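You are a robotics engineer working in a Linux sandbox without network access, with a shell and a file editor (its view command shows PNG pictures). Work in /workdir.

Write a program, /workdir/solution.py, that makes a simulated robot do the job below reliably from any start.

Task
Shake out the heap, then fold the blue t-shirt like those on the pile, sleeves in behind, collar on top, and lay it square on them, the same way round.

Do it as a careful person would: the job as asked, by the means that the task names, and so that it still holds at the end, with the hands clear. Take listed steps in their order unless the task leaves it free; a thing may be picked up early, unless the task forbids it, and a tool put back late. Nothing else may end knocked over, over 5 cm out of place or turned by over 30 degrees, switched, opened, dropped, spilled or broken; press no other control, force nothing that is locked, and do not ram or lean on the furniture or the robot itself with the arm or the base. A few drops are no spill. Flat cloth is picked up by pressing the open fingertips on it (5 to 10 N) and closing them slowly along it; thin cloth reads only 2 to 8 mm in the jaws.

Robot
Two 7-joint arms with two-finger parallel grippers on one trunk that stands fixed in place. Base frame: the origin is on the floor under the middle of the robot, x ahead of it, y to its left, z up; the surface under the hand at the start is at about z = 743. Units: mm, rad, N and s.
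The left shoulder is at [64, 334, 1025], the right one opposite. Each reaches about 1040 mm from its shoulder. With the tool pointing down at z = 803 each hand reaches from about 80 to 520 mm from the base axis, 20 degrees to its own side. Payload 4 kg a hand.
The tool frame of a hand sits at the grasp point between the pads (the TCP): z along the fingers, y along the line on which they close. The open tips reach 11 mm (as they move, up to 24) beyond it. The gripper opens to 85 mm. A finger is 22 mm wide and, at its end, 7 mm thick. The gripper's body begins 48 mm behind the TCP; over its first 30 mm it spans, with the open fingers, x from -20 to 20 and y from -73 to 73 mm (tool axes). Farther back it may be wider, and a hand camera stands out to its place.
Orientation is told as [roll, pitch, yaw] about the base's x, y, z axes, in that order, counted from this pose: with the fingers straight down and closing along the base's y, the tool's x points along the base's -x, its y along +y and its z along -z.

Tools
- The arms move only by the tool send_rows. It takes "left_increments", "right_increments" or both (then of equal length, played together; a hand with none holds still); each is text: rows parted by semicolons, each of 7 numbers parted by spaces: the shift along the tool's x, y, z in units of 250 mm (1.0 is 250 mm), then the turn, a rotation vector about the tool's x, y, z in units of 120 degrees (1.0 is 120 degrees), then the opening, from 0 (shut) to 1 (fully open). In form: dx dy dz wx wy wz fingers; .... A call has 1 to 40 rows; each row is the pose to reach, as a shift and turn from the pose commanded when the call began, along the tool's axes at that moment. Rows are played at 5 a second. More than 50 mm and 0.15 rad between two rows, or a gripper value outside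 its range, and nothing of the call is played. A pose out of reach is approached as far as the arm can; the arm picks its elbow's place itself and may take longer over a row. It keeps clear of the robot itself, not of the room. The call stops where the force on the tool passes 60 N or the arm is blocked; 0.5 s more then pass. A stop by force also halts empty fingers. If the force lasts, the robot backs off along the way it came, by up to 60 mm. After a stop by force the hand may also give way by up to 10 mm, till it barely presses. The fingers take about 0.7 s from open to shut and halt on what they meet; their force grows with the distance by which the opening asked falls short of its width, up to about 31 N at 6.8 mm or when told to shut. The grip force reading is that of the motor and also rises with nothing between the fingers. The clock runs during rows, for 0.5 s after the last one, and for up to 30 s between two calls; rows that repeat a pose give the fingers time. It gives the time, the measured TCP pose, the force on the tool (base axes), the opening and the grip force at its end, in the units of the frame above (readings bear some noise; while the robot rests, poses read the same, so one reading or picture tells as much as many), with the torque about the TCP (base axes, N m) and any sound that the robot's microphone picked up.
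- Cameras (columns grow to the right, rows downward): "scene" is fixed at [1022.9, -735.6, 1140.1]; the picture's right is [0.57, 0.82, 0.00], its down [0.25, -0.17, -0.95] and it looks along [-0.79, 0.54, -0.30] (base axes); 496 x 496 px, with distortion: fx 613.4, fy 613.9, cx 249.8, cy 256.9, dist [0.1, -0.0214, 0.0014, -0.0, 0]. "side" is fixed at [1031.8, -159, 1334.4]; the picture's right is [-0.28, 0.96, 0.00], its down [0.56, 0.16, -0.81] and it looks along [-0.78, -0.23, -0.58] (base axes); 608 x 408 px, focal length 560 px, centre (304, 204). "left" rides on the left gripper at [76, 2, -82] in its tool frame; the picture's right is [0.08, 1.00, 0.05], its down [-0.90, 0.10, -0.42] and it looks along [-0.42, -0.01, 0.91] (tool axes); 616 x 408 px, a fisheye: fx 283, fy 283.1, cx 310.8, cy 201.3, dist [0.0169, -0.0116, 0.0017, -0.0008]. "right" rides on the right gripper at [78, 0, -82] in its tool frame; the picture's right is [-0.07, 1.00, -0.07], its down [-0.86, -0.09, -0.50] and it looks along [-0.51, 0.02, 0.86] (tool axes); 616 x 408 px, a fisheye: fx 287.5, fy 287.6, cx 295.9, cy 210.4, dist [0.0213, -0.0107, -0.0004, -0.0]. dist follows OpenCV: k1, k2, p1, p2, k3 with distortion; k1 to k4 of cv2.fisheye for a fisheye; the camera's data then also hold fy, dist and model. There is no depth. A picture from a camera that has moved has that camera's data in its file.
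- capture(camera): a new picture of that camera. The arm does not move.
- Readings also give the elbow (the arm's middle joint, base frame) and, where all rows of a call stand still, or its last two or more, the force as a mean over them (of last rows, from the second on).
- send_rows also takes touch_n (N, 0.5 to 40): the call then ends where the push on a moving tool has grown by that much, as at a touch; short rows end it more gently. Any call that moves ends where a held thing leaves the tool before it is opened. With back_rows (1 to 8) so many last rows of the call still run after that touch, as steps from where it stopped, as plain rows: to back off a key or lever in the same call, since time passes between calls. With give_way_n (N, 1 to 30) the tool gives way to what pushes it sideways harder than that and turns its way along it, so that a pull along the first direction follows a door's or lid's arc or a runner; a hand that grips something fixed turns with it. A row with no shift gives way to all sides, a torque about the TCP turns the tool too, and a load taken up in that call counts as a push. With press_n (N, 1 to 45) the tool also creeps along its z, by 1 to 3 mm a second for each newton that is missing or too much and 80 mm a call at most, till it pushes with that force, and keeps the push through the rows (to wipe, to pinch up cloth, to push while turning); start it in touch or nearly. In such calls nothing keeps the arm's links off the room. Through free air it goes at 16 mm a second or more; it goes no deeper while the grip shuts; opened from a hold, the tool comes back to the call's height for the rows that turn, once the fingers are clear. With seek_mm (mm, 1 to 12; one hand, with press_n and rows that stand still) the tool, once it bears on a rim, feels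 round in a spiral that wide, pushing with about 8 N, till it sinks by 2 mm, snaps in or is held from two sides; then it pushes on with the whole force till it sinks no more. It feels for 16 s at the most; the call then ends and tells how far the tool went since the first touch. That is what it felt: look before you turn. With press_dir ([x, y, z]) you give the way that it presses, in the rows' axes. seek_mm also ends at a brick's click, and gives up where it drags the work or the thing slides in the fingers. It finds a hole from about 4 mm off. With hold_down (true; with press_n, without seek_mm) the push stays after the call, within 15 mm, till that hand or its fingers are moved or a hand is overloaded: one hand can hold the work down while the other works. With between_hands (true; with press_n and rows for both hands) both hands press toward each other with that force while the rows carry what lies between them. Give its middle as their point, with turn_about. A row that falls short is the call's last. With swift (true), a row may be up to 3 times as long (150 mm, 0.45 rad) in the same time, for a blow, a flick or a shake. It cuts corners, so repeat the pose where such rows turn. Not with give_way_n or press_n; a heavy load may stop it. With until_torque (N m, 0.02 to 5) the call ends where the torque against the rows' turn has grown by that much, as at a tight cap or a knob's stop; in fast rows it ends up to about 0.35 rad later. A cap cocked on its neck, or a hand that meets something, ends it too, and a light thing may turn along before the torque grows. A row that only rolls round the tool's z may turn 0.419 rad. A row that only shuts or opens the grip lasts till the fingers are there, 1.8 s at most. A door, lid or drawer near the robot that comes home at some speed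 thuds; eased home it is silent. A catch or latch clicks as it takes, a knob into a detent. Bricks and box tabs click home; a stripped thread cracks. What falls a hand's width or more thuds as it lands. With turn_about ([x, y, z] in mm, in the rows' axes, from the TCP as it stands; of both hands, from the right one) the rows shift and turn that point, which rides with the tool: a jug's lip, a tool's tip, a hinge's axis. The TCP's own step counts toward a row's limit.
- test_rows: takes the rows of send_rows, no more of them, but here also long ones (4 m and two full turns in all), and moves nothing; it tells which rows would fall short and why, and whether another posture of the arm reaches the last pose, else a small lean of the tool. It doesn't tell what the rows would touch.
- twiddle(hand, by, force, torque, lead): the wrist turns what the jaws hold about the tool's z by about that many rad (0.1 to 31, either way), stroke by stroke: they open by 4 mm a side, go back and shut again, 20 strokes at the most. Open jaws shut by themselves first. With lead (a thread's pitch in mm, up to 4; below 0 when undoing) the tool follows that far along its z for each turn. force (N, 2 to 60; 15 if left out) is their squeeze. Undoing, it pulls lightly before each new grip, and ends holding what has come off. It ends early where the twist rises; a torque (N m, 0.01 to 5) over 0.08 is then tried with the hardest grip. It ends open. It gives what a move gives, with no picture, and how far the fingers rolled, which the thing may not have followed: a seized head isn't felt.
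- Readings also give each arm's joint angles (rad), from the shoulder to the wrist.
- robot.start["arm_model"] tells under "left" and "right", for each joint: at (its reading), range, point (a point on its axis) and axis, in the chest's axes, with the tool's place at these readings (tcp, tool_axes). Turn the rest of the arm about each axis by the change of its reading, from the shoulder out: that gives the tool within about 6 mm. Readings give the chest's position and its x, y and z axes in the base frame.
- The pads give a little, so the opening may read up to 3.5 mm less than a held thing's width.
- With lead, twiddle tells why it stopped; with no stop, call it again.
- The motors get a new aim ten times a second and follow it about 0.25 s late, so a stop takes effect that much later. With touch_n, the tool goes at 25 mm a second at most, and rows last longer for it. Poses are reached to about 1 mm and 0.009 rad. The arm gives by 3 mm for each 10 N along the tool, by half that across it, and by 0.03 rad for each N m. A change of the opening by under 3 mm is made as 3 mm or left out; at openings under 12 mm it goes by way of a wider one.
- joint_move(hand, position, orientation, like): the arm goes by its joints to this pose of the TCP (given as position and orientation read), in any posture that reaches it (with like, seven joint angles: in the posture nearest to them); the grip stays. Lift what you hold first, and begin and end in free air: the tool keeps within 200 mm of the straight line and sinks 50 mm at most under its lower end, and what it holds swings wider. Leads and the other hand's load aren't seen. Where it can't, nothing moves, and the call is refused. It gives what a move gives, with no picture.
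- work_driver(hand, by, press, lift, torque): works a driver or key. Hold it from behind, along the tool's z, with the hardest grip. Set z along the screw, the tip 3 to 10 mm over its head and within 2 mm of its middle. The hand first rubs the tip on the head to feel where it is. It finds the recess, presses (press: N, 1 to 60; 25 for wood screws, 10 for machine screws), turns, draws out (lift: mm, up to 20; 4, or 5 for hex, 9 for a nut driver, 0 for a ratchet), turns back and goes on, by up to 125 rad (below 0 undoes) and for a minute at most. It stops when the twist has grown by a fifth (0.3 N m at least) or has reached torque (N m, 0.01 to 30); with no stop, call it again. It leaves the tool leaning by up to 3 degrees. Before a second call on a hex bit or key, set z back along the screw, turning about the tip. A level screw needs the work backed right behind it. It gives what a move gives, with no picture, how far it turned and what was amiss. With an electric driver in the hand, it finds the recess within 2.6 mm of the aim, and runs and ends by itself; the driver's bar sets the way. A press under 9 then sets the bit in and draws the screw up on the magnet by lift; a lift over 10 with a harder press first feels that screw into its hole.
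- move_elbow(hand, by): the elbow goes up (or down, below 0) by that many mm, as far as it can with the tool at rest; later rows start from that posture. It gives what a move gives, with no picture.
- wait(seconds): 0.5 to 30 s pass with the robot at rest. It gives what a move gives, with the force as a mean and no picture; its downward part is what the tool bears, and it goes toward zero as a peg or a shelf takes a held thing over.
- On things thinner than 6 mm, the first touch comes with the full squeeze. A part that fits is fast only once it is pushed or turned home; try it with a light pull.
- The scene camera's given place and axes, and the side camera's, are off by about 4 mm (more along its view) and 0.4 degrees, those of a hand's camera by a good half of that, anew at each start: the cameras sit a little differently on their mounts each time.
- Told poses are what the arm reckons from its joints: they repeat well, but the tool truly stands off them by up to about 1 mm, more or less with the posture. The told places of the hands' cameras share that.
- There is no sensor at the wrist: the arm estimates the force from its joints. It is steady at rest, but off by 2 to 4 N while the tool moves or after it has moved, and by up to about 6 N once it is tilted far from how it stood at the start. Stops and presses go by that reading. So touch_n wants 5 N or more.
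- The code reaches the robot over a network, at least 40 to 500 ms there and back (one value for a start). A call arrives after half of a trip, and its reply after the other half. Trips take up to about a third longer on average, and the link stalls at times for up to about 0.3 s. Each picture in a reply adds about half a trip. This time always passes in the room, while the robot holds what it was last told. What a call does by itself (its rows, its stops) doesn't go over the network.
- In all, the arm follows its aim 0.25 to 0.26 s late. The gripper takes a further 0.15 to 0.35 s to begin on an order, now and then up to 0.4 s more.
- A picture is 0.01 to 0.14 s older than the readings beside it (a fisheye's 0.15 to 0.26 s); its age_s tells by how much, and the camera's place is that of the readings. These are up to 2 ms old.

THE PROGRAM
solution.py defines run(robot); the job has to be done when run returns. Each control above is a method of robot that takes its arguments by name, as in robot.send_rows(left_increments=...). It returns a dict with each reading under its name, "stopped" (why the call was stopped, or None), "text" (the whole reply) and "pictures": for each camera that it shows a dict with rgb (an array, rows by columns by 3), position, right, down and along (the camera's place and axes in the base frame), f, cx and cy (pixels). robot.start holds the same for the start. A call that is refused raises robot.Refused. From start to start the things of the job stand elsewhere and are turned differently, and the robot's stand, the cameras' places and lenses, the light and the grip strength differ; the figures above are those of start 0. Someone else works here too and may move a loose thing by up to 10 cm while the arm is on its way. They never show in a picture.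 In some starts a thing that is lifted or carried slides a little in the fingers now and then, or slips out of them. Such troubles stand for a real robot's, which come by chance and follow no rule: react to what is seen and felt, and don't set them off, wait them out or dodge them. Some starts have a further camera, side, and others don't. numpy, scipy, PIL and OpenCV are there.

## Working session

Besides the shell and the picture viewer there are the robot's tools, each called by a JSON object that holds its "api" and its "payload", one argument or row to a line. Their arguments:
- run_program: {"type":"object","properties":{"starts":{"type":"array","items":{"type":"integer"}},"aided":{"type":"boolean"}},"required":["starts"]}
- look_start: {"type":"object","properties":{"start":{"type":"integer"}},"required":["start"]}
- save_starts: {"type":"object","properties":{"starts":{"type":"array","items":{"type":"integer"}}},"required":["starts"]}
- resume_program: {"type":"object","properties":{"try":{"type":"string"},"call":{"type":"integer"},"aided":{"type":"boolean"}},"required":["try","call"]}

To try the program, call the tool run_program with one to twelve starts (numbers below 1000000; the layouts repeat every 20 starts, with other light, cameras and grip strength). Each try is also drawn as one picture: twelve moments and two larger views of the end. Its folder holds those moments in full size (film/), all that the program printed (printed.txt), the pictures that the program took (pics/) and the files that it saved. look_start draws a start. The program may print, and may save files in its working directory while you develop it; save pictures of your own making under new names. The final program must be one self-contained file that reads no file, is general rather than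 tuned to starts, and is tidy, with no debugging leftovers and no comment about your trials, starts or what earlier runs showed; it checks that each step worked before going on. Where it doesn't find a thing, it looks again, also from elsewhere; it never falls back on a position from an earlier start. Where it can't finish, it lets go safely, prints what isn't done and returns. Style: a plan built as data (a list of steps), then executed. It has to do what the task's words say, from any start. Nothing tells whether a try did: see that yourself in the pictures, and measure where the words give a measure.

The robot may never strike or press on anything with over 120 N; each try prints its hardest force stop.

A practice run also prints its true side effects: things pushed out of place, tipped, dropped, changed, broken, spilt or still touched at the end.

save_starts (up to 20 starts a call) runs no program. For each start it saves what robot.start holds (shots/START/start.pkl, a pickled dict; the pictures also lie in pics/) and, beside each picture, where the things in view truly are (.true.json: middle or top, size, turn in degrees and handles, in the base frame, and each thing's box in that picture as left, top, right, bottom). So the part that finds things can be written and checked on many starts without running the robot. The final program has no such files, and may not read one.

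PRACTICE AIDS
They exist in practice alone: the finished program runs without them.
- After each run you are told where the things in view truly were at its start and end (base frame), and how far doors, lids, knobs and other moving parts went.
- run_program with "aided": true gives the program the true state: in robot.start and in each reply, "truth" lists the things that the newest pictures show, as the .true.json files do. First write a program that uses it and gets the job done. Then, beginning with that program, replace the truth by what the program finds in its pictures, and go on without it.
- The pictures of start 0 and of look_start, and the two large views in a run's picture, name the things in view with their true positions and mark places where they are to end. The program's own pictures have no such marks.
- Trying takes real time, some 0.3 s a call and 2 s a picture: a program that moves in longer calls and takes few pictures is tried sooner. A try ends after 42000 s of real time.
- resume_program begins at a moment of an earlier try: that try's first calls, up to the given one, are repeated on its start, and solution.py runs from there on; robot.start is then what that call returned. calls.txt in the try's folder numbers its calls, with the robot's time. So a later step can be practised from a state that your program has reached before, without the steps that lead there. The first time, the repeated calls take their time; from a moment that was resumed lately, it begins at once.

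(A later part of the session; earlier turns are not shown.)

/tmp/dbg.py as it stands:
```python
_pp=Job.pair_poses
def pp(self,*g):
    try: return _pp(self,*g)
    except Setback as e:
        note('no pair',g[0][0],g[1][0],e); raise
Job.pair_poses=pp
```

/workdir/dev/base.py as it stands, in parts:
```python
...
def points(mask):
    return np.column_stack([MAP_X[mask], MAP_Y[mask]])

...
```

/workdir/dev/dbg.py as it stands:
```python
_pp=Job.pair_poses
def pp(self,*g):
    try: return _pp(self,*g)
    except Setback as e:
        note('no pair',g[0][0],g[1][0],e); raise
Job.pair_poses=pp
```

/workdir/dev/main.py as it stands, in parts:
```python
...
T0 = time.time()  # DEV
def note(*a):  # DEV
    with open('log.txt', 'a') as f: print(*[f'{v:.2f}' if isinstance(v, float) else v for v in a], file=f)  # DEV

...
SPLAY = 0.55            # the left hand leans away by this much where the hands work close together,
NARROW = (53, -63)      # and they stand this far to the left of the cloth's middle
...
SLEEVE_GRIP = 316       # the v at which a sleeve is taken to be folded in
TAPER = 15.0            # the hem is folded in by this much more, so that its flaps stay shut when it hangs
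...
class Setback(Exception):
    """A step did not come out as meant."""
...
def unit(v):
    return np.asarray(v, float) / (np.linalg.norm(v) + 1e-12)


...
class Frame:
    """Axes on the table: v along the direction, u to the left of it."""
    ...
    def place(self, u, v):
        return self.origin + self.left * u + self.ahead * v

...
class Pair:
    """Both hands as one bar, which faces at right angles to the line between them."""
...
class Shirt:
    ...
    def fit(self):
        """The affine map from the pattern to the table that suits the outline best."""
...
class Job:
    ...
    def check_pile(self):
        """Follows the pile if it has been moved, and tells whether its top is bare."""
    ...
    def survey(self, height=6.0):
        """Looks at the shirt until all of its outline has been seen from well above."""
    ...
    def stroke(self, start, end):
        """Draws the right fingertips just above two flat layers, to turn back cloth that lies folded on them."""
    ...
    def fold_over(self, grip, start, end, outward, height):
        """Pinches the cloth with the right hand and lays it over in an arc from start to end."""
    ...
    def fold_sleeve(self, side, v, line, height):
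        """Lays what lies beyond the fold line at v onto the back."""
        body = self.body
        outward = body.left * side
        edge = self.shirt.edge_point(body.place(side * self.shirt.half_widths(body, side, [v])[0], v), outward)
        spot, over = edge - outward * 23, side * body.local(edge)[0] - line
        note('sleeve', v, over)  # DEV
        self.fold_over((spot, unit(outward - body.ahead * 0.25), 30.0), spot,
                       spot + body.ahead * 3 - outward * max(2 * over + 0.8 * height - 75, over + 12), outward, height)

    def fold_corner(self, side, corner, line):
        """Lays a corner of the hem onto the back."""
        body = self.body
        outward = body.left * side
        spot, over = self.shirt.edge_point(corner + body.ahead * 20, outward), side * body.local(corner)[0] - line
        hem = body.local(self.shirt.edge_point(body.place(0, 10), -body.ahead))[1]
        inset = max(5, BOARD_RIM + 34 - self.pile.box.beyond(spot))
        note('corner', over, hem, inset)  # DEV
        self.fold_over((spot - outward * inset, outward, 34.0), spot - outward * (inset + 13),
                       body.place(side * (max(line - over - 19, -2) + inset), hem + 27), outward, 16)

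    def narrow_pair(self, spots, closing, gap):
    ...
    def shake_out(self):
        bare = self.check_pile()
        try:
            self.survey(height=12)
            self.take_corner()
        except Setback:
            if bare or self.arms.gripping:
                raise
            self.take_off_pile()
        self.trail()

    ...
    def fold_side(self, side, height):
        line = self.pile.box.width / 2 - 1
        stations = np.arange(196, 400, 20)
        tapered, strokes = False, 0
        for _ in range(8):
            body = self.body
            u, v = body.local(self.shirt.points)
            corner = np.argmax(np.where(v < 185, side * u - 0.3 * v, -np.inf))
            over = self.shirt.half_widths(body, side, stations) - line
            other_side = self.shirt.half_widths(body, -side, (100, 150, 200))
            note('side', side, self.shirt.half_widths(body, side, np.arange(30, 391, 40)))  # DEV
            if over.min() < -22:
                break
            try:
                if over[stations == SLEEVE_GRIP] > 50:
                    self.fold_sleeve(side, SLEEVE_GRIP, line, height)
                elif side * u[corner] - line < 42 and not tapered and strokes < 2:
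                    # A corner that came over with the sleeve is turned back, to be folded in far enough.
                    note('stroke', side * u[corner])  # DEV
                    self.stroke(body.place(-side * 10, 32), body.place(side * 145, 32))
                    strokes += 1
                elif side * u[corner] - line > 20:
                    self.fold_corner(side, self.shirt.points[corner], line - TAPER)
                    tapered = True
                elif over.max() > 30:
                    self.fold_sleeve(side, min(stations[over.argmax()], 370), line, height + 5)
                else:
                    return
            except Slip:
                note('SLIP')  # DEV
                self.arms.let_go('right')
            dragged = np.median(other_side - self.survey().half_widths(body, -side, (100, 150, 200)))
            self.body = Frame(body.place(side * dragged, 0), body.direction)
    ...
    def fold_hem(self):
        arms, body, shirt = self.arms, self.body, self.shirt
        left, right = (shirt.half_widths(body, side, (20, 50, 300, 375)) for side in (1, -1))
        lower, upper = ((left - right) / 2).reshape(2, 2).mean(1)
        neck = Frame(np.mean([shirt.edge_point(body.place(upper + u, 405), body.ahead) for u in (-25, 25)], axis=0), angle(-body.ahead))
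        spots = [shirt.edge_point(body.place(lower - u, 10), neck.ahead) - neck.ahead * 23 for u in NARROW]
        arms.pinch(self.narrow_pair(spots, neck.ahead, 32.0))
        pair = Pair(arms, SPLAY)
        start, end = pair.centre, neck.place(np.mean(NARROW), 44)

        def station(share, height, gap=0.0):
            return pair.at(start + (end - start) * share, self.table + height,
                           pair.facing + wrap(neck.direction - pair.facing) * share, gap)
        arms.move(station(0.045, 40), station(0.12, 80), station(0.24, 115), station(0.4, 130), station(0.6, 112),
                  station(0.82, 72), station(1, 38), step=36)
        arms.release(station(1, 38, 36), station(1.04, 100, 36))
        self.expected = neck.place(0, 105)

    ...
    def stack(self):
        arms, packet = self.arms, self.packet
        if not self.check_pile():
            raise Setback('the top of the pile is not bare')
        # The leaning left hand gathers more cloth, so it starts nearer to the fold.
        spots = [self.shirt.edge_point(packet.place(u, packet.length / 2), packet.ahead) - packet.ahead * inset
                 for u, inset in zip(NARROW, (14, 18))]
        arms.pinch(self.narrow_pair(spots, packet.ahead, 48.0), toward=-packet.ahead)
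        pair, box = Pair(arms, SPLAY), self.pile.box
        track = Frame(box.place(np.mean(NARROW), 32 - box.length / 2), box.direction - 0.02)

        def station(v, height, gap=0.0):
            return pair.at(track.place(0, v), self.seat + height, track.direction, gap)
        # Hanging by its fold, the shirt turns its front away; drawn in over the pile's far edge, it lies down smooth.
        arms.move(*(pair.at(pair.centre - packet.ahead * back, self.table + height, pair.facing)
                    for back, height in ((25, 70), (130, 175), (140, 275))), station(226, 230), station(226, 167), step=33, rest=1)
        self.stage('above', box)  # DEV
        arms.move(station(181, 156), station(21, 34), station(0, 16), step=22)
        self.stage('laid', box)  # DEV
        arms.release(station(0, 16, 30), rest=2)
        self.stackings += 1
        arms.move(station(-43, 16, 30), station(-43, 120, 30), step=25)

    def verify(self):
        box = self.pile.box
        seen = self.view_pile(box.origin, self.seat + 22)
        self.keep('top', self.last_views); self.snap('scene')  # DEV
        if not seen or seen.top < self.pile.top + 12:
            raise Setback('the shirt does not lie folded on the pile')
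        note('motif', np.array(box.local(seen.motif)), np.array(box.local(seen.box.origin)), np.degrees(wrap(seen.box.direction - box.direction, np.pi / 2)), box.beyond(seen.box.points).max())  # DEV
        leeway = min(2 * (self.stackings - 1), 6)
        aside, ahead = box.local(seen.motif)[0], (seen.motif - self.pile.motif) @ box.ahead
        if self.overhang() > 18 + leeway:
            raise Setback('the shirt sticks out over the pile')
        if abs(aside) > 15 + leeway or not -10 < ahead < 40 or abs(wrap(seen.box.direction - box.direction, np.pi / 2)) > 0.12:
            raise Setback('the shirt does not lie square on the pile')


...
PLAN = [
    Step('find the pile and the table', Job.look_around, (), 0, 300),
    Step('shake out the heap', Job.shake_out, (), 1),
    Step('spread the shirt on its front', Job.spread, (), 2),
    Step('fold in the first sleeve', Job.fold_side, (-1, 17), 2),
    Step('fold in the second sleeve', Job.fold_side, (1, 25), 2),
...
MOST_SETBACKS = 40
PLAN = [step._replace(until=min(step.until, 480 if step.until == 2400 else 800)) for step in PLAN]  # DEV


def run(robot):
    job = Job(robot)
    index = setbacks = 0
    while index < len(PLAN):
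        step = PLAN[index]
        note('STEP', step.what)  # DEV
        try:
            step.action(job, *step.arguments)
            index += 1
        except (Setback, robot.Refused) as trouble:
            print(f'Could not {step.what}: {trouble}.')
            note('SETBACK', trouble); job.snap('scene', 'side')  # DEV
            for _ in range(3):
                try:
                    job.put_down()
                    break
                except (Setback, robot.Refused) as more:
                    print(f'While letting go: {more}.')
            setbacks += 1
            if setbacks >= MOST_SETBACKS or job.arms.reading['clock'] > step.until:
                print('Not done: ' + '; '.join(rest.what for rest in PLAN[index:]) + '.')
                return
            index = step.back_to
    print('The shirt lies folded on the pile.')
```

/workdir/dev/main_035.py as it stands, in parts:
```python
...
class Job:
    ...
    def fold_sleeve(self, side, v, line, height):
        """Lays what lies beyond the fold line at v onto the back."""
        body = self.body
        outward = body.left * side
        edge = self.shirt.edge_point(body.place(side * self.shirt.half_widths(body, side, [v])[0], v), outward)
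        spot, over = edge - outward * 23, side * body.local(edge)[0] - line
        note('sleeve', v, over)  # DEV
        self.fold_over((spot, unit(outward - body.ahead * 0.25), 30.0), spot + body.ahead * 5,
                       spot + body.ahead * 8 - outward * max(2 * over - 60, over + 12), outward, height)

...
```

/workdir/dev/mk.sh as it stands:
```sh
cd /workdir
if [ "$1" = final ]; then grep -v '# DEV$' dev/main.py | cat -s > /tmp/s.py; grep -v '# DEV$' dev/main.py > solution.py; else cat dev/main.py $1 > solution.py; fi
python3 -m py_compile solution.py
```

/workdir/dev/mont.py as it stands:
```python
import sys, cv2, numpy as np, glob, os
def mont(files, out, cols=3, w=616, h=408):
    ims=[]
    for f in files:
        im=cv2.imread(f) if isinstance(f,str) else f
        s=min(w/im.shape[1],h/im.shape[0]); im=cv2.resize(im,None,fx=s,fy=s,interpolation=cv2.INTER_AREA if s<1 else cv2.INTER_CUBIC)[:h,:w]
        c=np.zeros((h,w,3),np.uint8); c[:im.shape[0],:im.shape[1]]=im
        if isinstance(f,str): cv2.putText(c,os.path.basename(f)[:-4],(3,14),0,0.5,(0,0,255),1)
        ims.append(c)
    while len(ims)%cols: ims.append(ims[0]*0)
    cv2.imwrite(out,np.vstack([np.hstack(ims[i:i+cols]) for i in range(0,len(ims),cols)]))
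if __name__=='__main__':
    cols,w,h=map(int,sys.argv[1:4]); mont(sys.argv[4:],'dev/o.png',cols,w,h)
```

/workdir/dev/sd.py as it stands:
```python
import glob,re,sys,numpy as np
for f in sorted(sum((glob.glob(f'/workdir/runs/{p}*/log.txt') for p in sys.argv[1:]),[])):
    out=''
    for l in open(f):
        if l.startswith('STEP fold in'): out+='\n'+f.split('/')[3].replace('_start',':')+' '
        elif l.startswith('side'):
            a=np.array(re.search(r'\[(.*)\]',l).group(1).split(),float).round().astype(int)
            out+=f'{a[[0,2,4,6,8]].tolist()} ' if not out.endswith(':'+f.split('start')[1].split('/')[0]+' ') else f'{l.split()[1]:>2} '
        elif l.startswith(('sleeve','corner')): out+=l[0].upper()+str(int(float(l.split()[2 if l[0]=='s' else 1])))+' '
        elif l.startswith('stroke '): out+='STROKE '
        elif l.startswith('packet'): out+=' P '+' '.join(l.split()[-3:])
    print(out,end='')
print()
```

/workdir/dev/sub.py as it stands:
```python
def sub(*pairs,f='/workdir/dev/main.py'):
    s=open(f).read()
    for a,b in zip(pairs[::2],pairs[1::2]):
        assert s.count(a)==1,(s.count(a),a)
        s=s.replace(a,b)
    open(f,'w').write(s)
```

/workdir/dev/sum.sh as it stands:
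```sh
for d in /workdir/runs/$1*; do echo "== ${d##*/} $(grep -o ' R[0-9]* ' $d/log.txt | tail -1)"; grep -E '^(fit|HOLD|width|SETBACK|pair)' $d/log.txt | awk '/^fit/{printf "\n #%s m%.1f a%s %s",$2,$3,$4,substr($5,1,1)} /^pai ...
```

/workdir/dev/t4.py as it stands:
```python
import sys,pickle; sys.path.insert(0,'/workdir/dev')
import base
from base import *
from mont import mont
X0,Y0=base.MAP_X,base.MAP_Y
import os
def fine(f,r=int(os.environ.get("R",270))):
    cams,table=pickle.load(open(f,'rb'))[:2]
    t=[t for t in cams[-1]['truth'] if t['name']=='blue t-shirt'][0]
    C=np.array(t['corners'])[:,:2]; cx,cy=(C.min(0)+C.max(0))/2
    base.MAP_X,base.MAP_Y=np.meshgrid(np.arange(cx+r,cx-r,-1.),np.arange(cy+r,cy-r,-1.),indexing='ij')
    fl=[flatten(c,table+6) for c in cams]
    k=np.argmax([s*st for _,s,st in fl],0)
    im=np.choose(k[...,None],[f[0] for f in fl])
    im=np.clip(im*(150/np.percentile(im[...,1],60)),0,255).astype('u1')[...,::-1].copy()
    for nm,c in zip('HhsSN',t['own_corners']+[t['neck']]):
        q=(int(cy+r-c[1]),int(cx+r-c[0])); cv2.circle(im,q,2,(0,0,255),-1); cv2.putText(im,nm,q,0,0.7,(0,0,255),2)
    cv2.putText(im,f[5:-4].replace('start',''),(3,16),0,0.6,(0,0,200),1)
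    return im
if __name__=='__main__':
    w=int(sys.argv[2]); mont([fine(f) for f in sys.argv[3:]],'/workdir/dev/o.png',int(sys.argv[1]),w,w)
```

```bash
cd /workdir/dev && cp main.py main_038.py && cat > /tmp/e.py <<'E'
import sys; sys.path.insert(0,'.')
from sub import sub
sub("spot + body.ahead * 3 - outward","spot + body.ahead * 8 - outward")
sub('''    def fold_corner(self, side, corner, line):
        """Lays a corner of the hem onto the back."""''','''    def fold_corner(self, side, corner, line, rise):
        """Lays a corner of the hem onto the back, with the fingers ending that far from the hem."""''')
sub('''        self.fold_over((spot - outward * inset, outward, 34.0), spot - outward * (inset + 13),
                       body.place(side * (max(line - over - 19, -2) + inset), hem + 27), outward, 16)
''','''        start, end = spot - outward * (inset + 13), body.place(side * (max(line - over - 19, -2) + inset), hem + rise)
        self.fold_over((spot - outward * inset, outward, 34.0), start, end, unit(start - end), 16)
''')
sub("        tapered, strokes = False, 0\n","        begun = False\n")
sub('''                if over[stations == SLEEVE_GRIP] > 50:
                    self.fold_sleeve(side, SLEEVE_GRIP, line, height)
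                elif side * u[corner] - line < 42 and not tapered and strokes < 2:
                    # A corner that came over with the sleeve is turned back, to be folded in far enough.
                    note('stroke', side * u[corner])  # DEV
                    self.stroke(body.place(-side * 10, 32), body.place(side * 145, 32))
                    strokes += 1
                elif side * u[corner] - line > 20:
                    self.fold_corner(side, self.shirt.points[corner], line - TAPER)
                    tapered = True
''','''                if not begun:
                    self.fold_corner(side, self.shirt.points[corner], line - TAPER, RISE[side])
                    begun = True
                elif over[stations == SLEEVE_GRIP] > 50:
                    self.fold_sleeve(side, SLEEVE_GRIP, line, height)
                elif side * u[corner] - line > 20:
                    self.fold_corner(side, self.shirt.points[corner], line - TAPER, 27)
''')
sub("neck.place(np.mean(NARROW), 44)","neck.place(np.mean(NARROW), 55)")
sub('''        pair, box = Pair(arms, SPLAY), self.pile.box
        track = Frame(box.place(np.mean(NARROW), 32 - box.length / 2), box.direction - 0.02)
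''','''        # Leaning a little more, it keeps the flap on its side shut.
        pair, box = Pair(arms, min(np.linalg.norm(arms.pose['left'].lean) + 0.2, 0.95)), self.pile.box
        track = Frame(box.place(np.mean(NARROW), 37 - box.length / 2), box.direction)
''')
sub("> 18 + leeway","> 20 + leeway")
sub("PLAN = [step._replace(until=min(step.until, 480 if step.until == 2400 else 800)) for step in PLAN]  # DEV\n","RISE = {}  # DEV\n")
sub("    index = setbacks = 0\n","    index = setbacks = 0\n    k = int(robot.start['pictures']['right']['rgb'].sum()) % 2; RISE.update({1: (60, 42)[k], -1: (42, 60)[k]}); note('RISE', RISE)  # DEV\n")
sub("            setbacks += 1\n","            setbacks += 1\n            if time.time() - T0 > (3000 if step.back_to == 2 else 2300): setbacks = 99  # DEV\n")
sub("            self.check_pile()\n            fit = self.survey().fit()\n","            if time.time() - T0 > 3900: raise Setback('time')  # DEV\n            self.check_pile()\n            fit = self.survey().fit()\n")
E
python3 /tmp/e.py && cd .. && sh dev/mk.sh dev/dbg.py && sed -n 60,120p dev/fake.py && python3 dev/fake.py 11 4 8 16 2>&1 | tail -20
```

```text
        if fr.function=='stack': f.poly=None; f.top=70; f.kv=-5
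        change(fr)
        return rel(a,*w,**k)
    def change(fr):
        L=fr.frame.f_locals; j=L['self']
        if fr.function=='trail': t=m.Frame(last['right'],m.FACING); f.poly=np.array([t.place(*q) for q in((-20,0),(150,70),(370,70),(400,-60),(150,-70))]); f.motif=None
        if fr.function=='lay_out':
            t=m.Frame(last['left'],m.FACING); hold=L['hold'] or (m.HOLDS[int(os.environ.get('H',[1,4,3,7,5,9,1][n%7]))] if last.get('n') else None); last['n']=1
            if hold:
                u,v=m.Frame(hold[0],m.angle(np.subtract(*hold[:2]))-np.pi/2).local(np.vstack([m.PATTERN,m.MOTIF])); k_=np.sign(v.mean())
                W=np.array([t.place(x+(0 if hold[0][1]==399 else 15),y*k_-22) for x,y in zip(u,v)]); f.poly=W[:-1]; f.motif=W[-1] if k_>0 else None
            else: f.poly=np.array([t.place(*q) for q in((15,-15),(-130,270),(-330,140),(-440,-10))])
        if fr.function in('fold_over','fold_hem'):
            u,v=j.body.local(m.resample(f.poly,10))
            if fr.function=='fold_hem': v=np.maximum(v,220)
            else: k_=np.sign(L['outward']@j.body.left); u=k_*np.minimum(k_*u,np.where((v<60)&(L['height']==25),125,90))
            f.poly=np.array([j.body.place(*q) for q in zip(u,v)])
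    m.Arms.release=release
    m.run(f); m.Job.survey=real; m.Arms.release=rel
if __name__=='__main__':
    for n in map(int,sys.argv[1:]):
        os.system(f'rm -rf /tmp/fk/{n}'); os.makedirs(f'/tmp/fk/{n}'); os.chdir(f'/tmp/fk/{n}'); print(n,end=' '); play(n)
11 The shirt lies folded on the pile.
4 The shirt lies folded on the pile.
8 The shirt lies folded on the pile.
16 The shirt lies folded on the pile.
```

{"api": "run_program", "payload": {
  "starts": [160,161,162,163,164,165,166,167,168,169,170,171],
  "aided": true
}}

```text
start 160: the program ran to its end; ended at 370 s after 200 calls; force stops 0; side effects: none; picture: runs/039_start160/film.png
truly, at the start (base frame, mm): blue t-shirt middle [583.0, -373.0, 770.0], its own corners (two of the hem, then the upper outer ends) [[632.0, -416.0, 744.0], [644.0, -325.0, 744.0], [629.0, -288.0, 744.0], [587.0, -466.0, 744.0]], the middle of its top edge [503.0, -310.0, 744.0], 20% lying open; folded blue t-shirt middle [521.0, -49.0, 782.0], turned -111.0 degrees; folded blue t-shirt middle [527.0, -47.0, 761.0], turned -113.0 degrees; pile board middle [525.0, -48.0, 747.0], turned -112.0 degrees
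truly, at the end (base frame, mm): blue t-shirt middle [493.0, -464.0, 759.0], its own corners (two of the hem, then the upper outer ends) [[441.0, -506.0, 767.0], [455.0, -519.0, 755.0], [476.0, -478.0, 765.0], [457.0, -420.0, 751.0]], the middle of its top edge [391.0, -523.0, 747.0], 28% lying open; folded blue t-shirt middle [521.0, -49.0, 782.0], turned -111.0 degrees
Could not see that it is folded like the others: the folded shirt is not the size of the others.
Not done: see that it is folded like the others; lay it on the pile, collar on top; see that it lies square and flat.

start 161: the program ran to its end; ended at 640 s after 326 calls; force stops 0; side effects: none; picture: runs/039_start161/film.png
truly, at the start (base frame, mm): blue t-shirt middle [537.0, -413.0, 763.0], its own corners (two of the hem, then the upper outer ends) [[505.0, -470.0, 737.0], [596.0, -462.0, 737.0], [629.0, -439.0, 736.0], [447.0, -437.0, 736.0]], the middle of its top edge [580.0, -321.0, 737.0], 20% lying open; folded blue t-shirt middle [578.0, -69.0, 774.0], turned -60.0 degrees; folded blue t-shirt middle [583.0, -67.0, 753.0], turned -62.0 degrees; pile board middle [580.0, -65.0, 739.0], turned -61.0 degrees
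truly, at the end (base frame, mm): blue t-shirt middle [481.0, -495.0, 749.0], its own corners (two of the hem, then the upper outer ends) [[412.0, -536.0, 741.0], [460.0, -559.0, 745.0], [479.0, -487.0, 757.0], [449.0, -458.0, 752.0]], the middle of its top edge [385.0, -551.0, 739.0], 29% lying open
Could not see that it is folded like the others: the folded shirt is not the size of the others.
Not done: see that it is folded like the others; lay it on the pile, collar on top; see that it lies square and flat.

start 162: the program ran to its end; ended at 525 s after 264 calls; force stops 0; side effects: none; picture: runs/039_start162/film.png
truly, at the start (base frame, mm): blue t-shirt middle [566.0, -388.0, 761.0], its own corners (two of the hem, then the upper outer ends) [[555.0, -453.0, 735.0], [638.0, -415.0, 735.0], [662.0, -382.0, 734.0], [489.0, -441.0, 734.0]], the middle of its top edge [577.0, -287.0, 735.0], 20% lying open; folded blue t-shirt middle [555.0, -16.0, 773.0], turned -78.0 degrees; folded blue t-shirt middle [564.0, -6.0, 751.0], turned -80.0 degrees; pile board middle [558.0, -12.0, 737.0], turned -79.0 degrees
truly, at the end (base frame, mm): blue t-shirt middle [477.0, -425.0, 749.0], its own corners (two of the hem, then the upper outer ends) [[441.0, -459.0, 759.0], [447.0, -483.0, 753.0], [481.0, -481.0, 753.0], [463.0, -405.0, 757.0]], the middle of its top edge [378.0, -491.0, 737.0], 29% lying open; folded blue t-shirt middle [555.0, -16.0, 773.0], turned -78.0 degrees; folded blue t-shirt middle [564.0, -6.0, 751.0], turned -80.0 degrees; pile board middle [558.0, -12.0, 737.0], turned -79.0 degrees
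Could not see that it is folded like the others: the folded shirt is not the size of the others.
Not done: see that it is folded like the others; lay it on the pile, collar on top; see that it lies square and flat.

start 163: the program ran to its end; ended at 578 s after 268 calls; force stops 0; side effects: none; picture: runs/039_start163/film.png
truly, at the start (base frame, mm): blue t-shirt middle [595.0, -309.0, 775.0], its own corners (two of the hem, then the upper outer ends) [[620.0, -249.0, 749.0], [530.0, -268.0, 749.0], [500.0, -295.0, 749.0], [682.0, -275.0, 749.0]], the middle of its top edge [563.0, -406.0, 749.0], 20% lying open; folded blue t-shirt middle [594.0, -33.0, 787.0], turned -54.0 degrees; folded blue t-shirt middle [599.0, -31.0, 765.0], turned -55.0 degrees; pile board middle [596.0, -28.0, 751.0], turned -54.0 degrees
truly, at the end (base frame, mm): blue t-shirt middle [512.0, -441.0, 763.0], its own corners (two of the hem, then the upper outer ends) [[439.0, -467.0, 755.0], [469.0, -487.0, 759.0], [536.0, -490.0, 765.0], [487.0, -411.0, 761.0]], the middle of its top edge [408.0, -490.0, 751.0], 28% lying open; folded blue t-shirt middle [594.0, -33.0, 787.0], turned -54.0 degrees
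Could not see that it is folded like the others: the folded shirt is not the size of the others.
Not done: see that it is folded like the others; lay it on the pile, collar on top; see that it lies square and flat.

start 164: the program ran to its end; ended at 738 s after 384 calls; force stops 0; side effects: none; picture: runs/039_start164/film.png
truly, at the start (base frame, mm): blue t-shirt middle [545.0, -377.0, 758.0], its own corners (two of the hem, then the upper outer ends) [[564.0, -315.0, 732.0], [476.0, -342.0, 732.0], [449.0, -372.0, 732.0], [628.0, -335.0, 732.0]], the middle of its top edge [522.0, -477.0, 732.0], 20% lying open; folded blue t-shirt middle [541.0, -91.0, 770.0], turned -94.0 degrees; folded blue t-shirt middle [549.0, -93.0, 749.0], turned -95.0 degrees; pile board middle [545.0, -89.0, 735.0], turned -95.0 degrees
truly, at the end (base frame, mm): blue t-shirt middle [480.0, -522.0, 747.0], its own corners (two of the hem, then the upper outer ends) [[425.0, -554.0, 746.0], [404.0, -570.0, 734.0], [495.0, -551.0, 746.0], [434.0, -500.0, 739.0]], the middle of its top edge [384.0, -576.0, 736.0], 28% lying open
Could not see that it is folded like the others: the folded shirt is not the size of the others.
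Could not see that it is folded like the others: the folded shirt is not the size of the others.
Not done: see that it is folded like the others; lay it on the pile, collar on top; see that it lies square and flat.

start 165: the program ran to its end; ended at 601 s after 346 calls; force stops 0; side effects: none; picture: runs/039_start165/film.png
truly, at the start (base frame, mm): blue t-shirt middle [576.0, -355.0, 760.0], its own corners (two of the hem, then the upper outer ends) [[580.0, -289.0, 734.0], [501.0, -336.0, 734.0], [481.0, -371.0, 733.0], [647.0, -295.0, 733.0]], the middle of its top edge [576.0, -457.0, 734.0], 20% lying open; folded blue t-shirt middle [536.0, -59.0, 771.0], turned -62.0 degrees; folded blue t-shirt middle [542.0, -57.0, 750.0], turned -64.0 degrees; pile board middle [538.0, -54.0, 736.0], turned -63.0 degrees
truly, at the end (base frame, mm): blue t-shirt middle [559.0, -463.0, 737.0], its own corners (two of the hem, then the upper outer ends) [[682.0, -235.0, 734.0], [825.0, -490.0, 735.0], [575.0, -643.0, 738.0], [380.0, -316.0, 738.0]], the middle of its top edge [399.0, -556.0, 734.0], 90% lying open
Could not spread the shirt on its front: time.
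Not done: spread the shirt on its front; fold in the first sleeve; fold in the second sleeve; fold the hem up to the collar; see that it is folded like the others; lay it on the pile, collar on top; see that it lies square and flat.

start 166: the program ran to its end; ended at 392 s after 194 calls; force stops 0; side effects: none; picture: runs/039_start166/film.png
truly, at the start (base frame, mm): blue t-shirt middle [561.0, -424.0, 765.0], its own corners (two of the hem, then the upper outer ends) [[623.0, -402.0, 739.0], [549.0, -348.0, 739.0], [509.0, -343.0, 738.0], [645.0, -465.0, 738.0]], the middle of its top edge [468.0, -464.0, 739.0], 20% lying open; folded blue t-shirt middle [556.0, -69.0, 776.0], turned -103.0 degrees; folded blue t-shirt middle [563.0, -74.0, 755.0], turned -105.0 degrees; pile board middle [561.0, -67.0, 741.0], turned -104.0 degrees
truly, at the end (base frame, mm): blue t-shirt middle [484.0, -509.0, 751.0], its own corners (two of the hem, then the upper outer ends) [[447.0, -543.0, 755.0], [448.0, -542.0, 750.0], [456.0, -540.0, 751.0], [455.0, -462.0, 755.0]], the middle of its top edge [391.0, -576.0, 740.0], 27% lying open
Could not see that it is folded like the others: the folded shirt is not the size of the others.
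Not done: see that it is folded like the others; lay it on the pile, collar on top; see that it lies square and flat.

start 167: the program ran to its end; ended at 357 s after 196 calls; force stops 0; side effects: none; picture: runs/039_start167/film.png
truly, at the start (base frame, mm): blue t-shirt middle [618.0, -300.0, 765.0], its own corners (two of the hem, then the upper outer ends) [[662.0, -252.0, 739.0], [571.0, -239.0, 739.0], [533.0, -253.0, 738.0], [711.0, -298.0, 738.0]], the middle of its top edge [554.0, -379.0, 739.0], 20% lying open; folded blue t-shirt middle [574.0, 83.0, 776.0], turned -91.0 degrees; folded blue t-shirt middle [582.0, 78.0, 755.0], turned -92.0 degrees; pile board middle [578.0, 86.0, 741.0], turned -92.0 degrees
truly, at the end (base frame, mm): blue t-shirt middle [622.0, -299.0, 745.0], its own corners (two of the hem, then the upper outer ends) [[815.0, -209.0, 744.0], [771.0, -210.0, 766.0], [540.0, -348.0, 757.0], [523.0, -291.0, 769.0]], the middle of its top edge [454.0, -395.0, 739.0], 50% lying open; folded blue t-shirt middle [574.0, 83.0, 776.0], turned -91.0 degrees; folded blue t-shirt middle [582.0, 78.0, 755.0], turned -92.0 degrees; pile board middle [578.0, 86.0, 741.0], turned -92.0 degrees
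Could not fold the hem up to the collar: the fingers missed the cloth.
Not done: fold the hem up to the collar; see that it is folded like the others; lay it on the pile, collar on top; see that it lies square and flat.

start 168: the program ran to its end; ended at 474 s after 251 calls; force stops 0; side effects: none; picture: runs/039_start168/film.png
truly, at the start (base frame, mm): blue t-shirt middle [525.0, -437.0, 768.0], its own corners (two of the hem, then the upper outer ends) [[518.0, -502.0, 742.0], [599.0, -459.0, 742.0], [620.0, -425.0, 742.0], [451.0, -494.0, 742.0]], the middle of its top edge [529.0, -335.0, 742.0], 20% lying open; folded blue t-shirt middle [573.0, -104.0, 780.0], turned -76.0 degrees; folded blue t-shirt middle [581.0, -97.0, 759.0], turned -78.0 degrees; pile board middle [576.0, -100.0, 745.0], turned -77.0 degrees
truly, at the end (base frame, mm): blue t-shirt middle [478.0, -524.0, 757.0], its own corners (two of the hem, then the upper outer ends) [[419.0, -565.0, 750.0], [399.0, -565.0, 745.0], [470.0, -561.0, 756.0], [453.0, -477.0, 764.0]], the middle of its top edge [384.0, -580.0, 744.0], 27% lying open
Could not see that it is folded like the others: the folded shirt is not the size of the others.
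Not done: see that it is folded like the others; lay it on the pile, collar on top; see that it lies square and flat.

start 169: the program ran to its end; ended at 565 s after 311 calls; force stops 0; side effects: none; picture: runs/039_start169/film.png
truly, at the start (base frame, mm): blue t-shirt middle [550.0, -344.0, 771.0], its own corners (two of the hem, then the upper outer ends) [[501.0, -300.0, 745.0], [489.0, -391.0, 745.0], [504.0, -429.0, 744.0], [546.0, -251.0, 744.0]], the middle of its top edge [630.0, -407.0, 745.0], 20% lying open; folded blue t-shirt middle [576.0, -37.0, 782.0], turned -85.0 degrees; folded blue t-shirt middle [585.0, -33.0, 761.0], turned -87.0 degrees; pile board middle [579.0, -34.0, 747.0], turned -86.0 degrees
truly, at the end (base frame, mm): blue t-shirt middle [476.0, -493.0, 759.0], its own corners (two of the hem, then the upper outer ends) [[425.0, -524.0, 755.0], [409.0, -515.0, 752.0], [478.0, -563.0, 748.0], [466.0, -480.0, 756.0]], the middle of its top edge [375.0, -545.0, 746.0], 28% lying open; folded blue t-shirt middle [576.0, -37.0, 782.0], turned -85.0 degrees
Could not see that it is folded like the others: the folded shirt is not the size of the others.
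Not done: see that it is folded like the others; lay it on the pile, collar on top; see that it lies square and flat.

start 170: the program ran to its end; ended at 448 s after 242 calls; force stops 0; side effects: none; picture: runs/039_start170/film.png
truly, at the start (base frame, mm): blue t-shirt middle [516.0, -454.0, 777.0], its own corners (two of the hem, then the upper outer ends) [[516.0, -519.0, 751.0], [592.0, -468.0, 751.0], [610.0, -431.0, 751.0], [449.0, -519.0, 751.0]], the middle of its top edge [509.0, -352.0, 751.0], 20% lying open; folded blue t-shirt middle [478.0, -99.0, 789.0], turned -97.0 degrees; folded blue t-shirt middle [485.0, -101.0, 767.0], turned -99.0 degrees; pile board middle [482.0, -97.0, 753.0], turned -98.0 degrees
truly, at the end (base frame, mm): blue t-shirt middle [470.0, -509.0, 765.0], its own corners (two of the hem, then the upper outer ends) [[416.0, -558.0, 762.0], [388.0, -568.0, 755.0], [470.0, -556.0, 766.0], [475.0, -467.0, 754.0]], the middle of its top edge [384.0, -572.0, 752.0], 30% lying open
Could not see that it is folded like the others: the folded shirt is not the size of the others.
Not done: see that it is folded like the others; lay it on the pile, collar on top; see that it lies square and flat.

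start 171: the program ran to its end; ended at 522 s after 241 calls; force stops 0; side effects: none; picture: runs/039_start171/film.png
truly, at the start (base frame, mm): blue t-shirt middle [538.0, -435.0, 767.0], its own corners (two of the hem, then the upper outer ends) [[473.0, -428.0, 741.0], [516.0, -509.0, 741.0], [550.0, -530.0, 740.0], [480.0, -361.0, 740.0]], the middle of its top edge [640.0, -439.0, 741.0], 20% lying open; folded blue t-shirt middle [568.0, -150.0, 778.0], turned -97.0 degrees; folded blue t-shirt middle [576.0, -153.0, 757.0], turned -99.0 degrees; pile board middle [573.0, -148.0, 743.0], turned -98.0 degrees
truly, at the end (base frame, mm): blue t-shirt middle [466.0, -607.0, 755.0], its own corners (two of the hem, then the upper outer ends) [[422.0, -653.0, 755.0], [385.0, -645.0, 747.0], [454.0, -640.0, 754.0], [471.0, -604.0, 754.0]], the middle of its top edge [370.0, -662.0, 744.0], 27% lying open
Could not see that it is folded like the others: the folded shirt is not the size of the others.
Not done: see that it is folded like the others; lay it on the pile, collar on top; see that it lies square and flat.
```

```bash
cd /workdir && python3 dev/sd.py 039; grep RISE runs/039*/log.txt; sh dev/sum.sh 039 | cut -c1-260; R=170 python3 dev/t4.py 4 400 $(for d in runs/039*; do ls $d/map*.pkl | tail -1; done)
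```

```text
039:160 -1 C81 [79, 97, 118, 189, 178] S97 [77, 94, 92, 87, 89] 
039:160  1 C76 [70, 92, 115, 210, 198] S127 [72, 91, 98, 92, 91]  P 213.75 223.20 0.83
039:161 -1 C81 [74, 84, 101, 167, 169] S88 [75, 91, 106, 104, 102] 
039:161  1 C77 [64, 85, 110, 188, 194] S124 [64, 88, 102, 100, 96]  P 218.03 219.76 0.84
039:162 -1 C86 [64, 88, 116, 186, 166] S87 [67, 92, 104, 98, 99] 
039:162  1 C78 [74, 82, 91, 209, 176] S105 [75, 85, 94, 102, 95]  P 214.34 226.17 0.86
039:163 -1 C78 [75, 89, 114, 199, 188] S108 [75, 90, 99, 88, 86] 
039:163  1 C77 [66, 79, 89, 183, 160] S84 [65, 80, 90, 104, 100]  P 204.55 232.03 0.85
039:164 -1 C77 [63, 88, 104, 198, 194] S109 [62, 87, 100, 95, 85] 
039:164  1 C81 [76, 93, 110, 189, 179] S99 [77, 95, 106, 99, 94]  P 219.04 209.00 0.81
039:164 -1 C87 [62, 81, 106, 189, 195] S108 [64, 85, 94, 89, 88] 
039:164  1 C78 [75, 88, 100, 186, 164] S88 [77, 90, 102, 101, 94]  P 209.82 217.11 0.85
039:166 -1 C78 [68, 81, 98, 195, 171] S97 [68, 85, 100, 98, 97] 
039:166  1 C76 [60, 79, 98, 189, 200] S114 [62, 81, 88, 86, 85]  P 205.32 213.97 0.86
039:167 -1 C80 [76, 86, 94, 208, 168] S102 [76, 86, 97, 102, 103] 
039:167  1 C75 [58, 80, 102, 203, 197] S137 [58, 82, 93, 92, 89] 
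039:168 -1 C77 [76, 96, 117, 185, 169] S93 [76, 96, 104, 96, 90] 
039:168  1 C76 [66, 73, 82, 199, 169] S102 [67, 76, 86, 89, 88]  P 202.89 212.96 0.88
039:169 -1 C76 [69, 88, 112, 208, 204] S134 [70, 91, 97, 95, 96] 
039:169  1 C73 [66, 83, 102, 120, 141] S58 [69, 85, 102, 116, 137] S51 [68, 84, 100, 114, 136] S49 [70, 84, 100, 114, 139] S52 [68, 83, 94, 96, 95]  P 204.71 230.54 0.86
039:170 -1 C78 [66, 92, 120, 154, 149] S66 [68, 93, 109, 105, 107] 
039:170  1 C78 [70, 77, 88, 207, 171] S101 [70, 79, 92, 97, 94]  P 227.01 204.56 0.89
039:171 -1 C77 [73, 96, 124, 206, 194] S128 [74, 98, 104, 99, 92] 
039:171  1 C76 [69, 77, 86, 206, 170] S105 [67, 78, 90, 95, 92]  P 210.39 213.27 0.86
runs/039_start160/log.txt:RISE {1: 60, -1: 42}
runs/039_start161/log.txt:RISE {1: 60, -1: 42}
runs/039_start162/log.txt:RISE {1: 42, -1: 60}
runs/039_start163/log.txt:RISE {1: 60, -1: 42}
runs/039_start164/log.txt:RISE {1: 42, -1: 60}
runs/039_start165/log.txt:RISE {1: 60, -1: 42}
runs/039_start166/log.txt:RISE {1: 60, -1: 42}
runs/039_start167/log.txt:RISE {1: 60, -1: 42}
runs/039_start168/log.txt:RISE {1: 42, -1: 60}
runs/039_start169/log.txt:RISE {1: 42, -1: 60}
runs/039_start170/log.txt:RISE {1: 42, -1: 60}
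runs/039_start171/log.txt:RISE {1: 42, -1: 60}
== 039_start160  R2452 
 #4 m21.5 a0.30 F >/0 f27 w390 #5 m20.5 a0.47 F >/1 f85 w281 #6 m8.5 a0.85 T >0/2 f37 w251 #7 m4.7 a0.94 F >0/3 f29 w251 #8 m3.7 a0.96 F !others
== 039_start161  R3410 
 #4 m25.4 a0.35 T >/0 f27 w440 #5 m25.5 a0.54 T >/1 f61 w343 #6 m5.0 a0.93 F >3/2 f61 w367 #7 m9.8 a0.84 T >1/3 f-36 w299 #8 m4.3 a0.95 T >0/4 f25 w251 #9 m5.1 a0.92 F >0/5 f29 w251 #10 m6.0 a0.96 F >0/6 f26 w251 #11 m6.2 a0.92 F >1/7 f39 w302 #12 m6.0 a0.89 T
== 039_start162  R3098 
 #4 m24.0 a0.35 T >/0 f44 w443 #5 m23.6 a0.54 T >/1 f66 w300 #6 m16.9 a0.73 F >/2 f36 w382 #7 m14.5 a0.80 F >3/3 f71 w355 #8 m6.4 a0.94 T >1/4 f-54 w277 #9 m5.0 a0.94 T >0/5 f29 w251 #10 m4.2 a0.93 F >0/6 f28 w251 #11 m3.4 a0.97 F !others
== 039_start163  R3185 
 #4 m22.8 a0.32 F >/0 f31 w397 #5 m20.1 a0.46 F >/1 f89 w291 #6 m6.7 a0.85 T >0/2 f30 w251 #7 m6.8 a0.86 F >1/3 f30 w291 #9 m7.6 a0.86 T >0/4 f28 w251 #10 m6.0 a0.88 F >0/5 f30 w251 #11 m6.0 a0.92 F >0/6 f26 w251 #12 m5.0 a0.93 F !others
== 039_start164  R3928 
 #4 m21.8 a0.31 F >trail/ f0 #5 m21.7 a0.31 F >/0 f22 w502 #6 m15.7 a0.78 T >2/1 f65 w251 #7 m4.8 a0.92 F >0/2 f22 w251 #8 m3.9 a0.94 F !others #15 m24.1 a0.34 F >/0 f12 w387 #16 m23.4 a0.34 F >/1 f65 w321 #17 m9.9 a0.80 T >2/2 f109 w251 #18 m11.9 a0.74 F >0/3
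== 039_start165  R3957 
 #4 m23.1 a0.28 F >/0 f22 w412 #5 m23.9 a0.36 F >/1 f11 w422 #6 m22.7 a0.47 T >/2 f75 w309 #7 m17.9 a0.67 F >/3 f37 w400 #8 m17.5 a0.74 F >/4 f-87 w332 #9 m18.3 a0.75 F >trail/ f-87 #10 m22.6 a0.37 F >/0 f41 w445 #11 m18.1 a0.50 F >/1 f86 w236 #12 m20.5 a0.41 
== 039_start166  R2628 
 #4 m23.8 a0.29 F >/0 f28 w365 #5 m23.5 a0.43 F >/1 f-92 w276 #6 m6.5 a0.87 F >4/2 f-57 w339 #7 m5.6 a0.90 F >0/3 f-67 w251 #8 m4.0 a0.92 F !others
== 039_start167  R2477 
 #4 m27.8 a0.28 T >/0 f30 w366 #5 m18.6 a0.51 F >/1 f-91 w290 #6 m10.0 a0.77 F >4/2 f-57 w304 #7 m11.2 a0.81 F >2/3 f-80 w251 #8 m3.7 a0.94 F !cloth
== 039_start168  R2894 
 #4 m21.7 a0.37 F >/0 f22 w418 #5 m24.6 a0.48 T >/1 f77 w321 #6 m18.8 a0.66 F >/2 f-79 w375 #7 m18.3 a0.70 F >/3 f60 w322 #8 m11.5 a0.86 T >4/4 f76 w324 #9 m3.7 a0.97 F >0/5 f-74 w251 #10 m3.9 a0.95 F !others
== 039_start169  R3621 
 #4 m22.8 a0.36 F >/0 f34 w438 #5 m24.8 a0.54 T >/1 f93 w182 #6 m21.6 a0.47 T >/2 f-75 w377 #7 m23.8 a0.50 T >/3 f-8 w337 #8 m20.0 a0.74 T >/4 f16 w340 #9 m15.5 a0.79 T >4/5 f-21 w313 #10 m6.2 a0.90 F >0/6 f-77 w251 #11 m4.1 a0.92 F >0/7 f28 w251 #12 m3.7 a0.9
== 039_start170  R2698 
 #4 m22.3 a0.38 F >/0 f29 w421 #5 m21.7 a0.53 T >/1 f55 w338 #6 m4.9 a0.92 F >3/2 f57 w352 #7 m5.6 a0.91 T >1/3 f-54 w275 #8 m4.8 a0.90 T >0/4 f26 w251 #9 m2.6 a0.95 F >0/5 f31 w251 #10 m3.3 a0.92 F !others
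== 039_start171  R2894 
 #4 m22.1 a0.37 F >/0 f29 w424 #5 m20.1 a0.53 T >/1 f49 w346 #6 m4.7 a0.91 F >3/2 f57 w367 #7 m3.1 a0.97 T >1/3 f-53 w304 #8 m4.8 a0.93 T >0/4 f28 w251 #9 m4.0 a0.94 F >0/5 f26 w251 #10 m3.8 a0.97 F !others
```

View /workdir/dev/o.png

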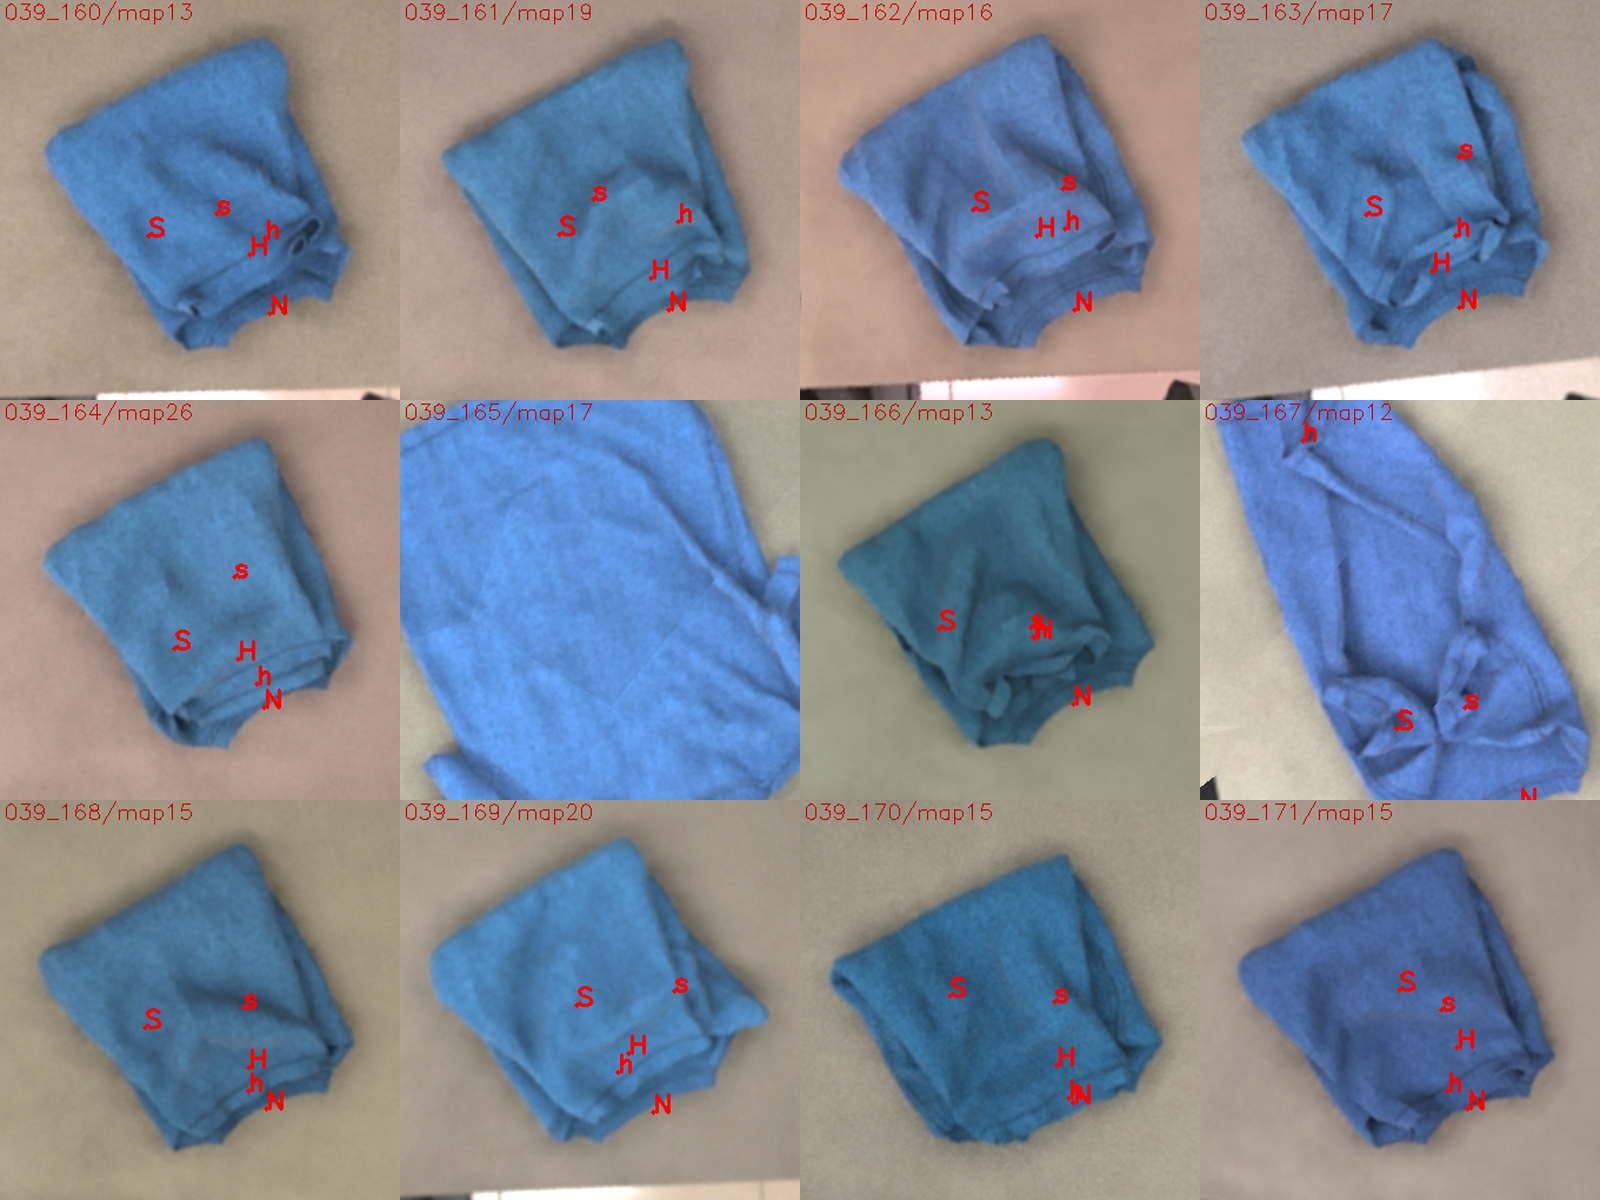

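```bash
cd /workdir && R=260 python3 dev/t4.py 5 370 $(for d in runs/039_start160 runs/039_start161 runs/039_start166 runs/039_start171; do ls $d/map*.pkl | tail -6 | head -5; done)
```

```text
(no output)
```

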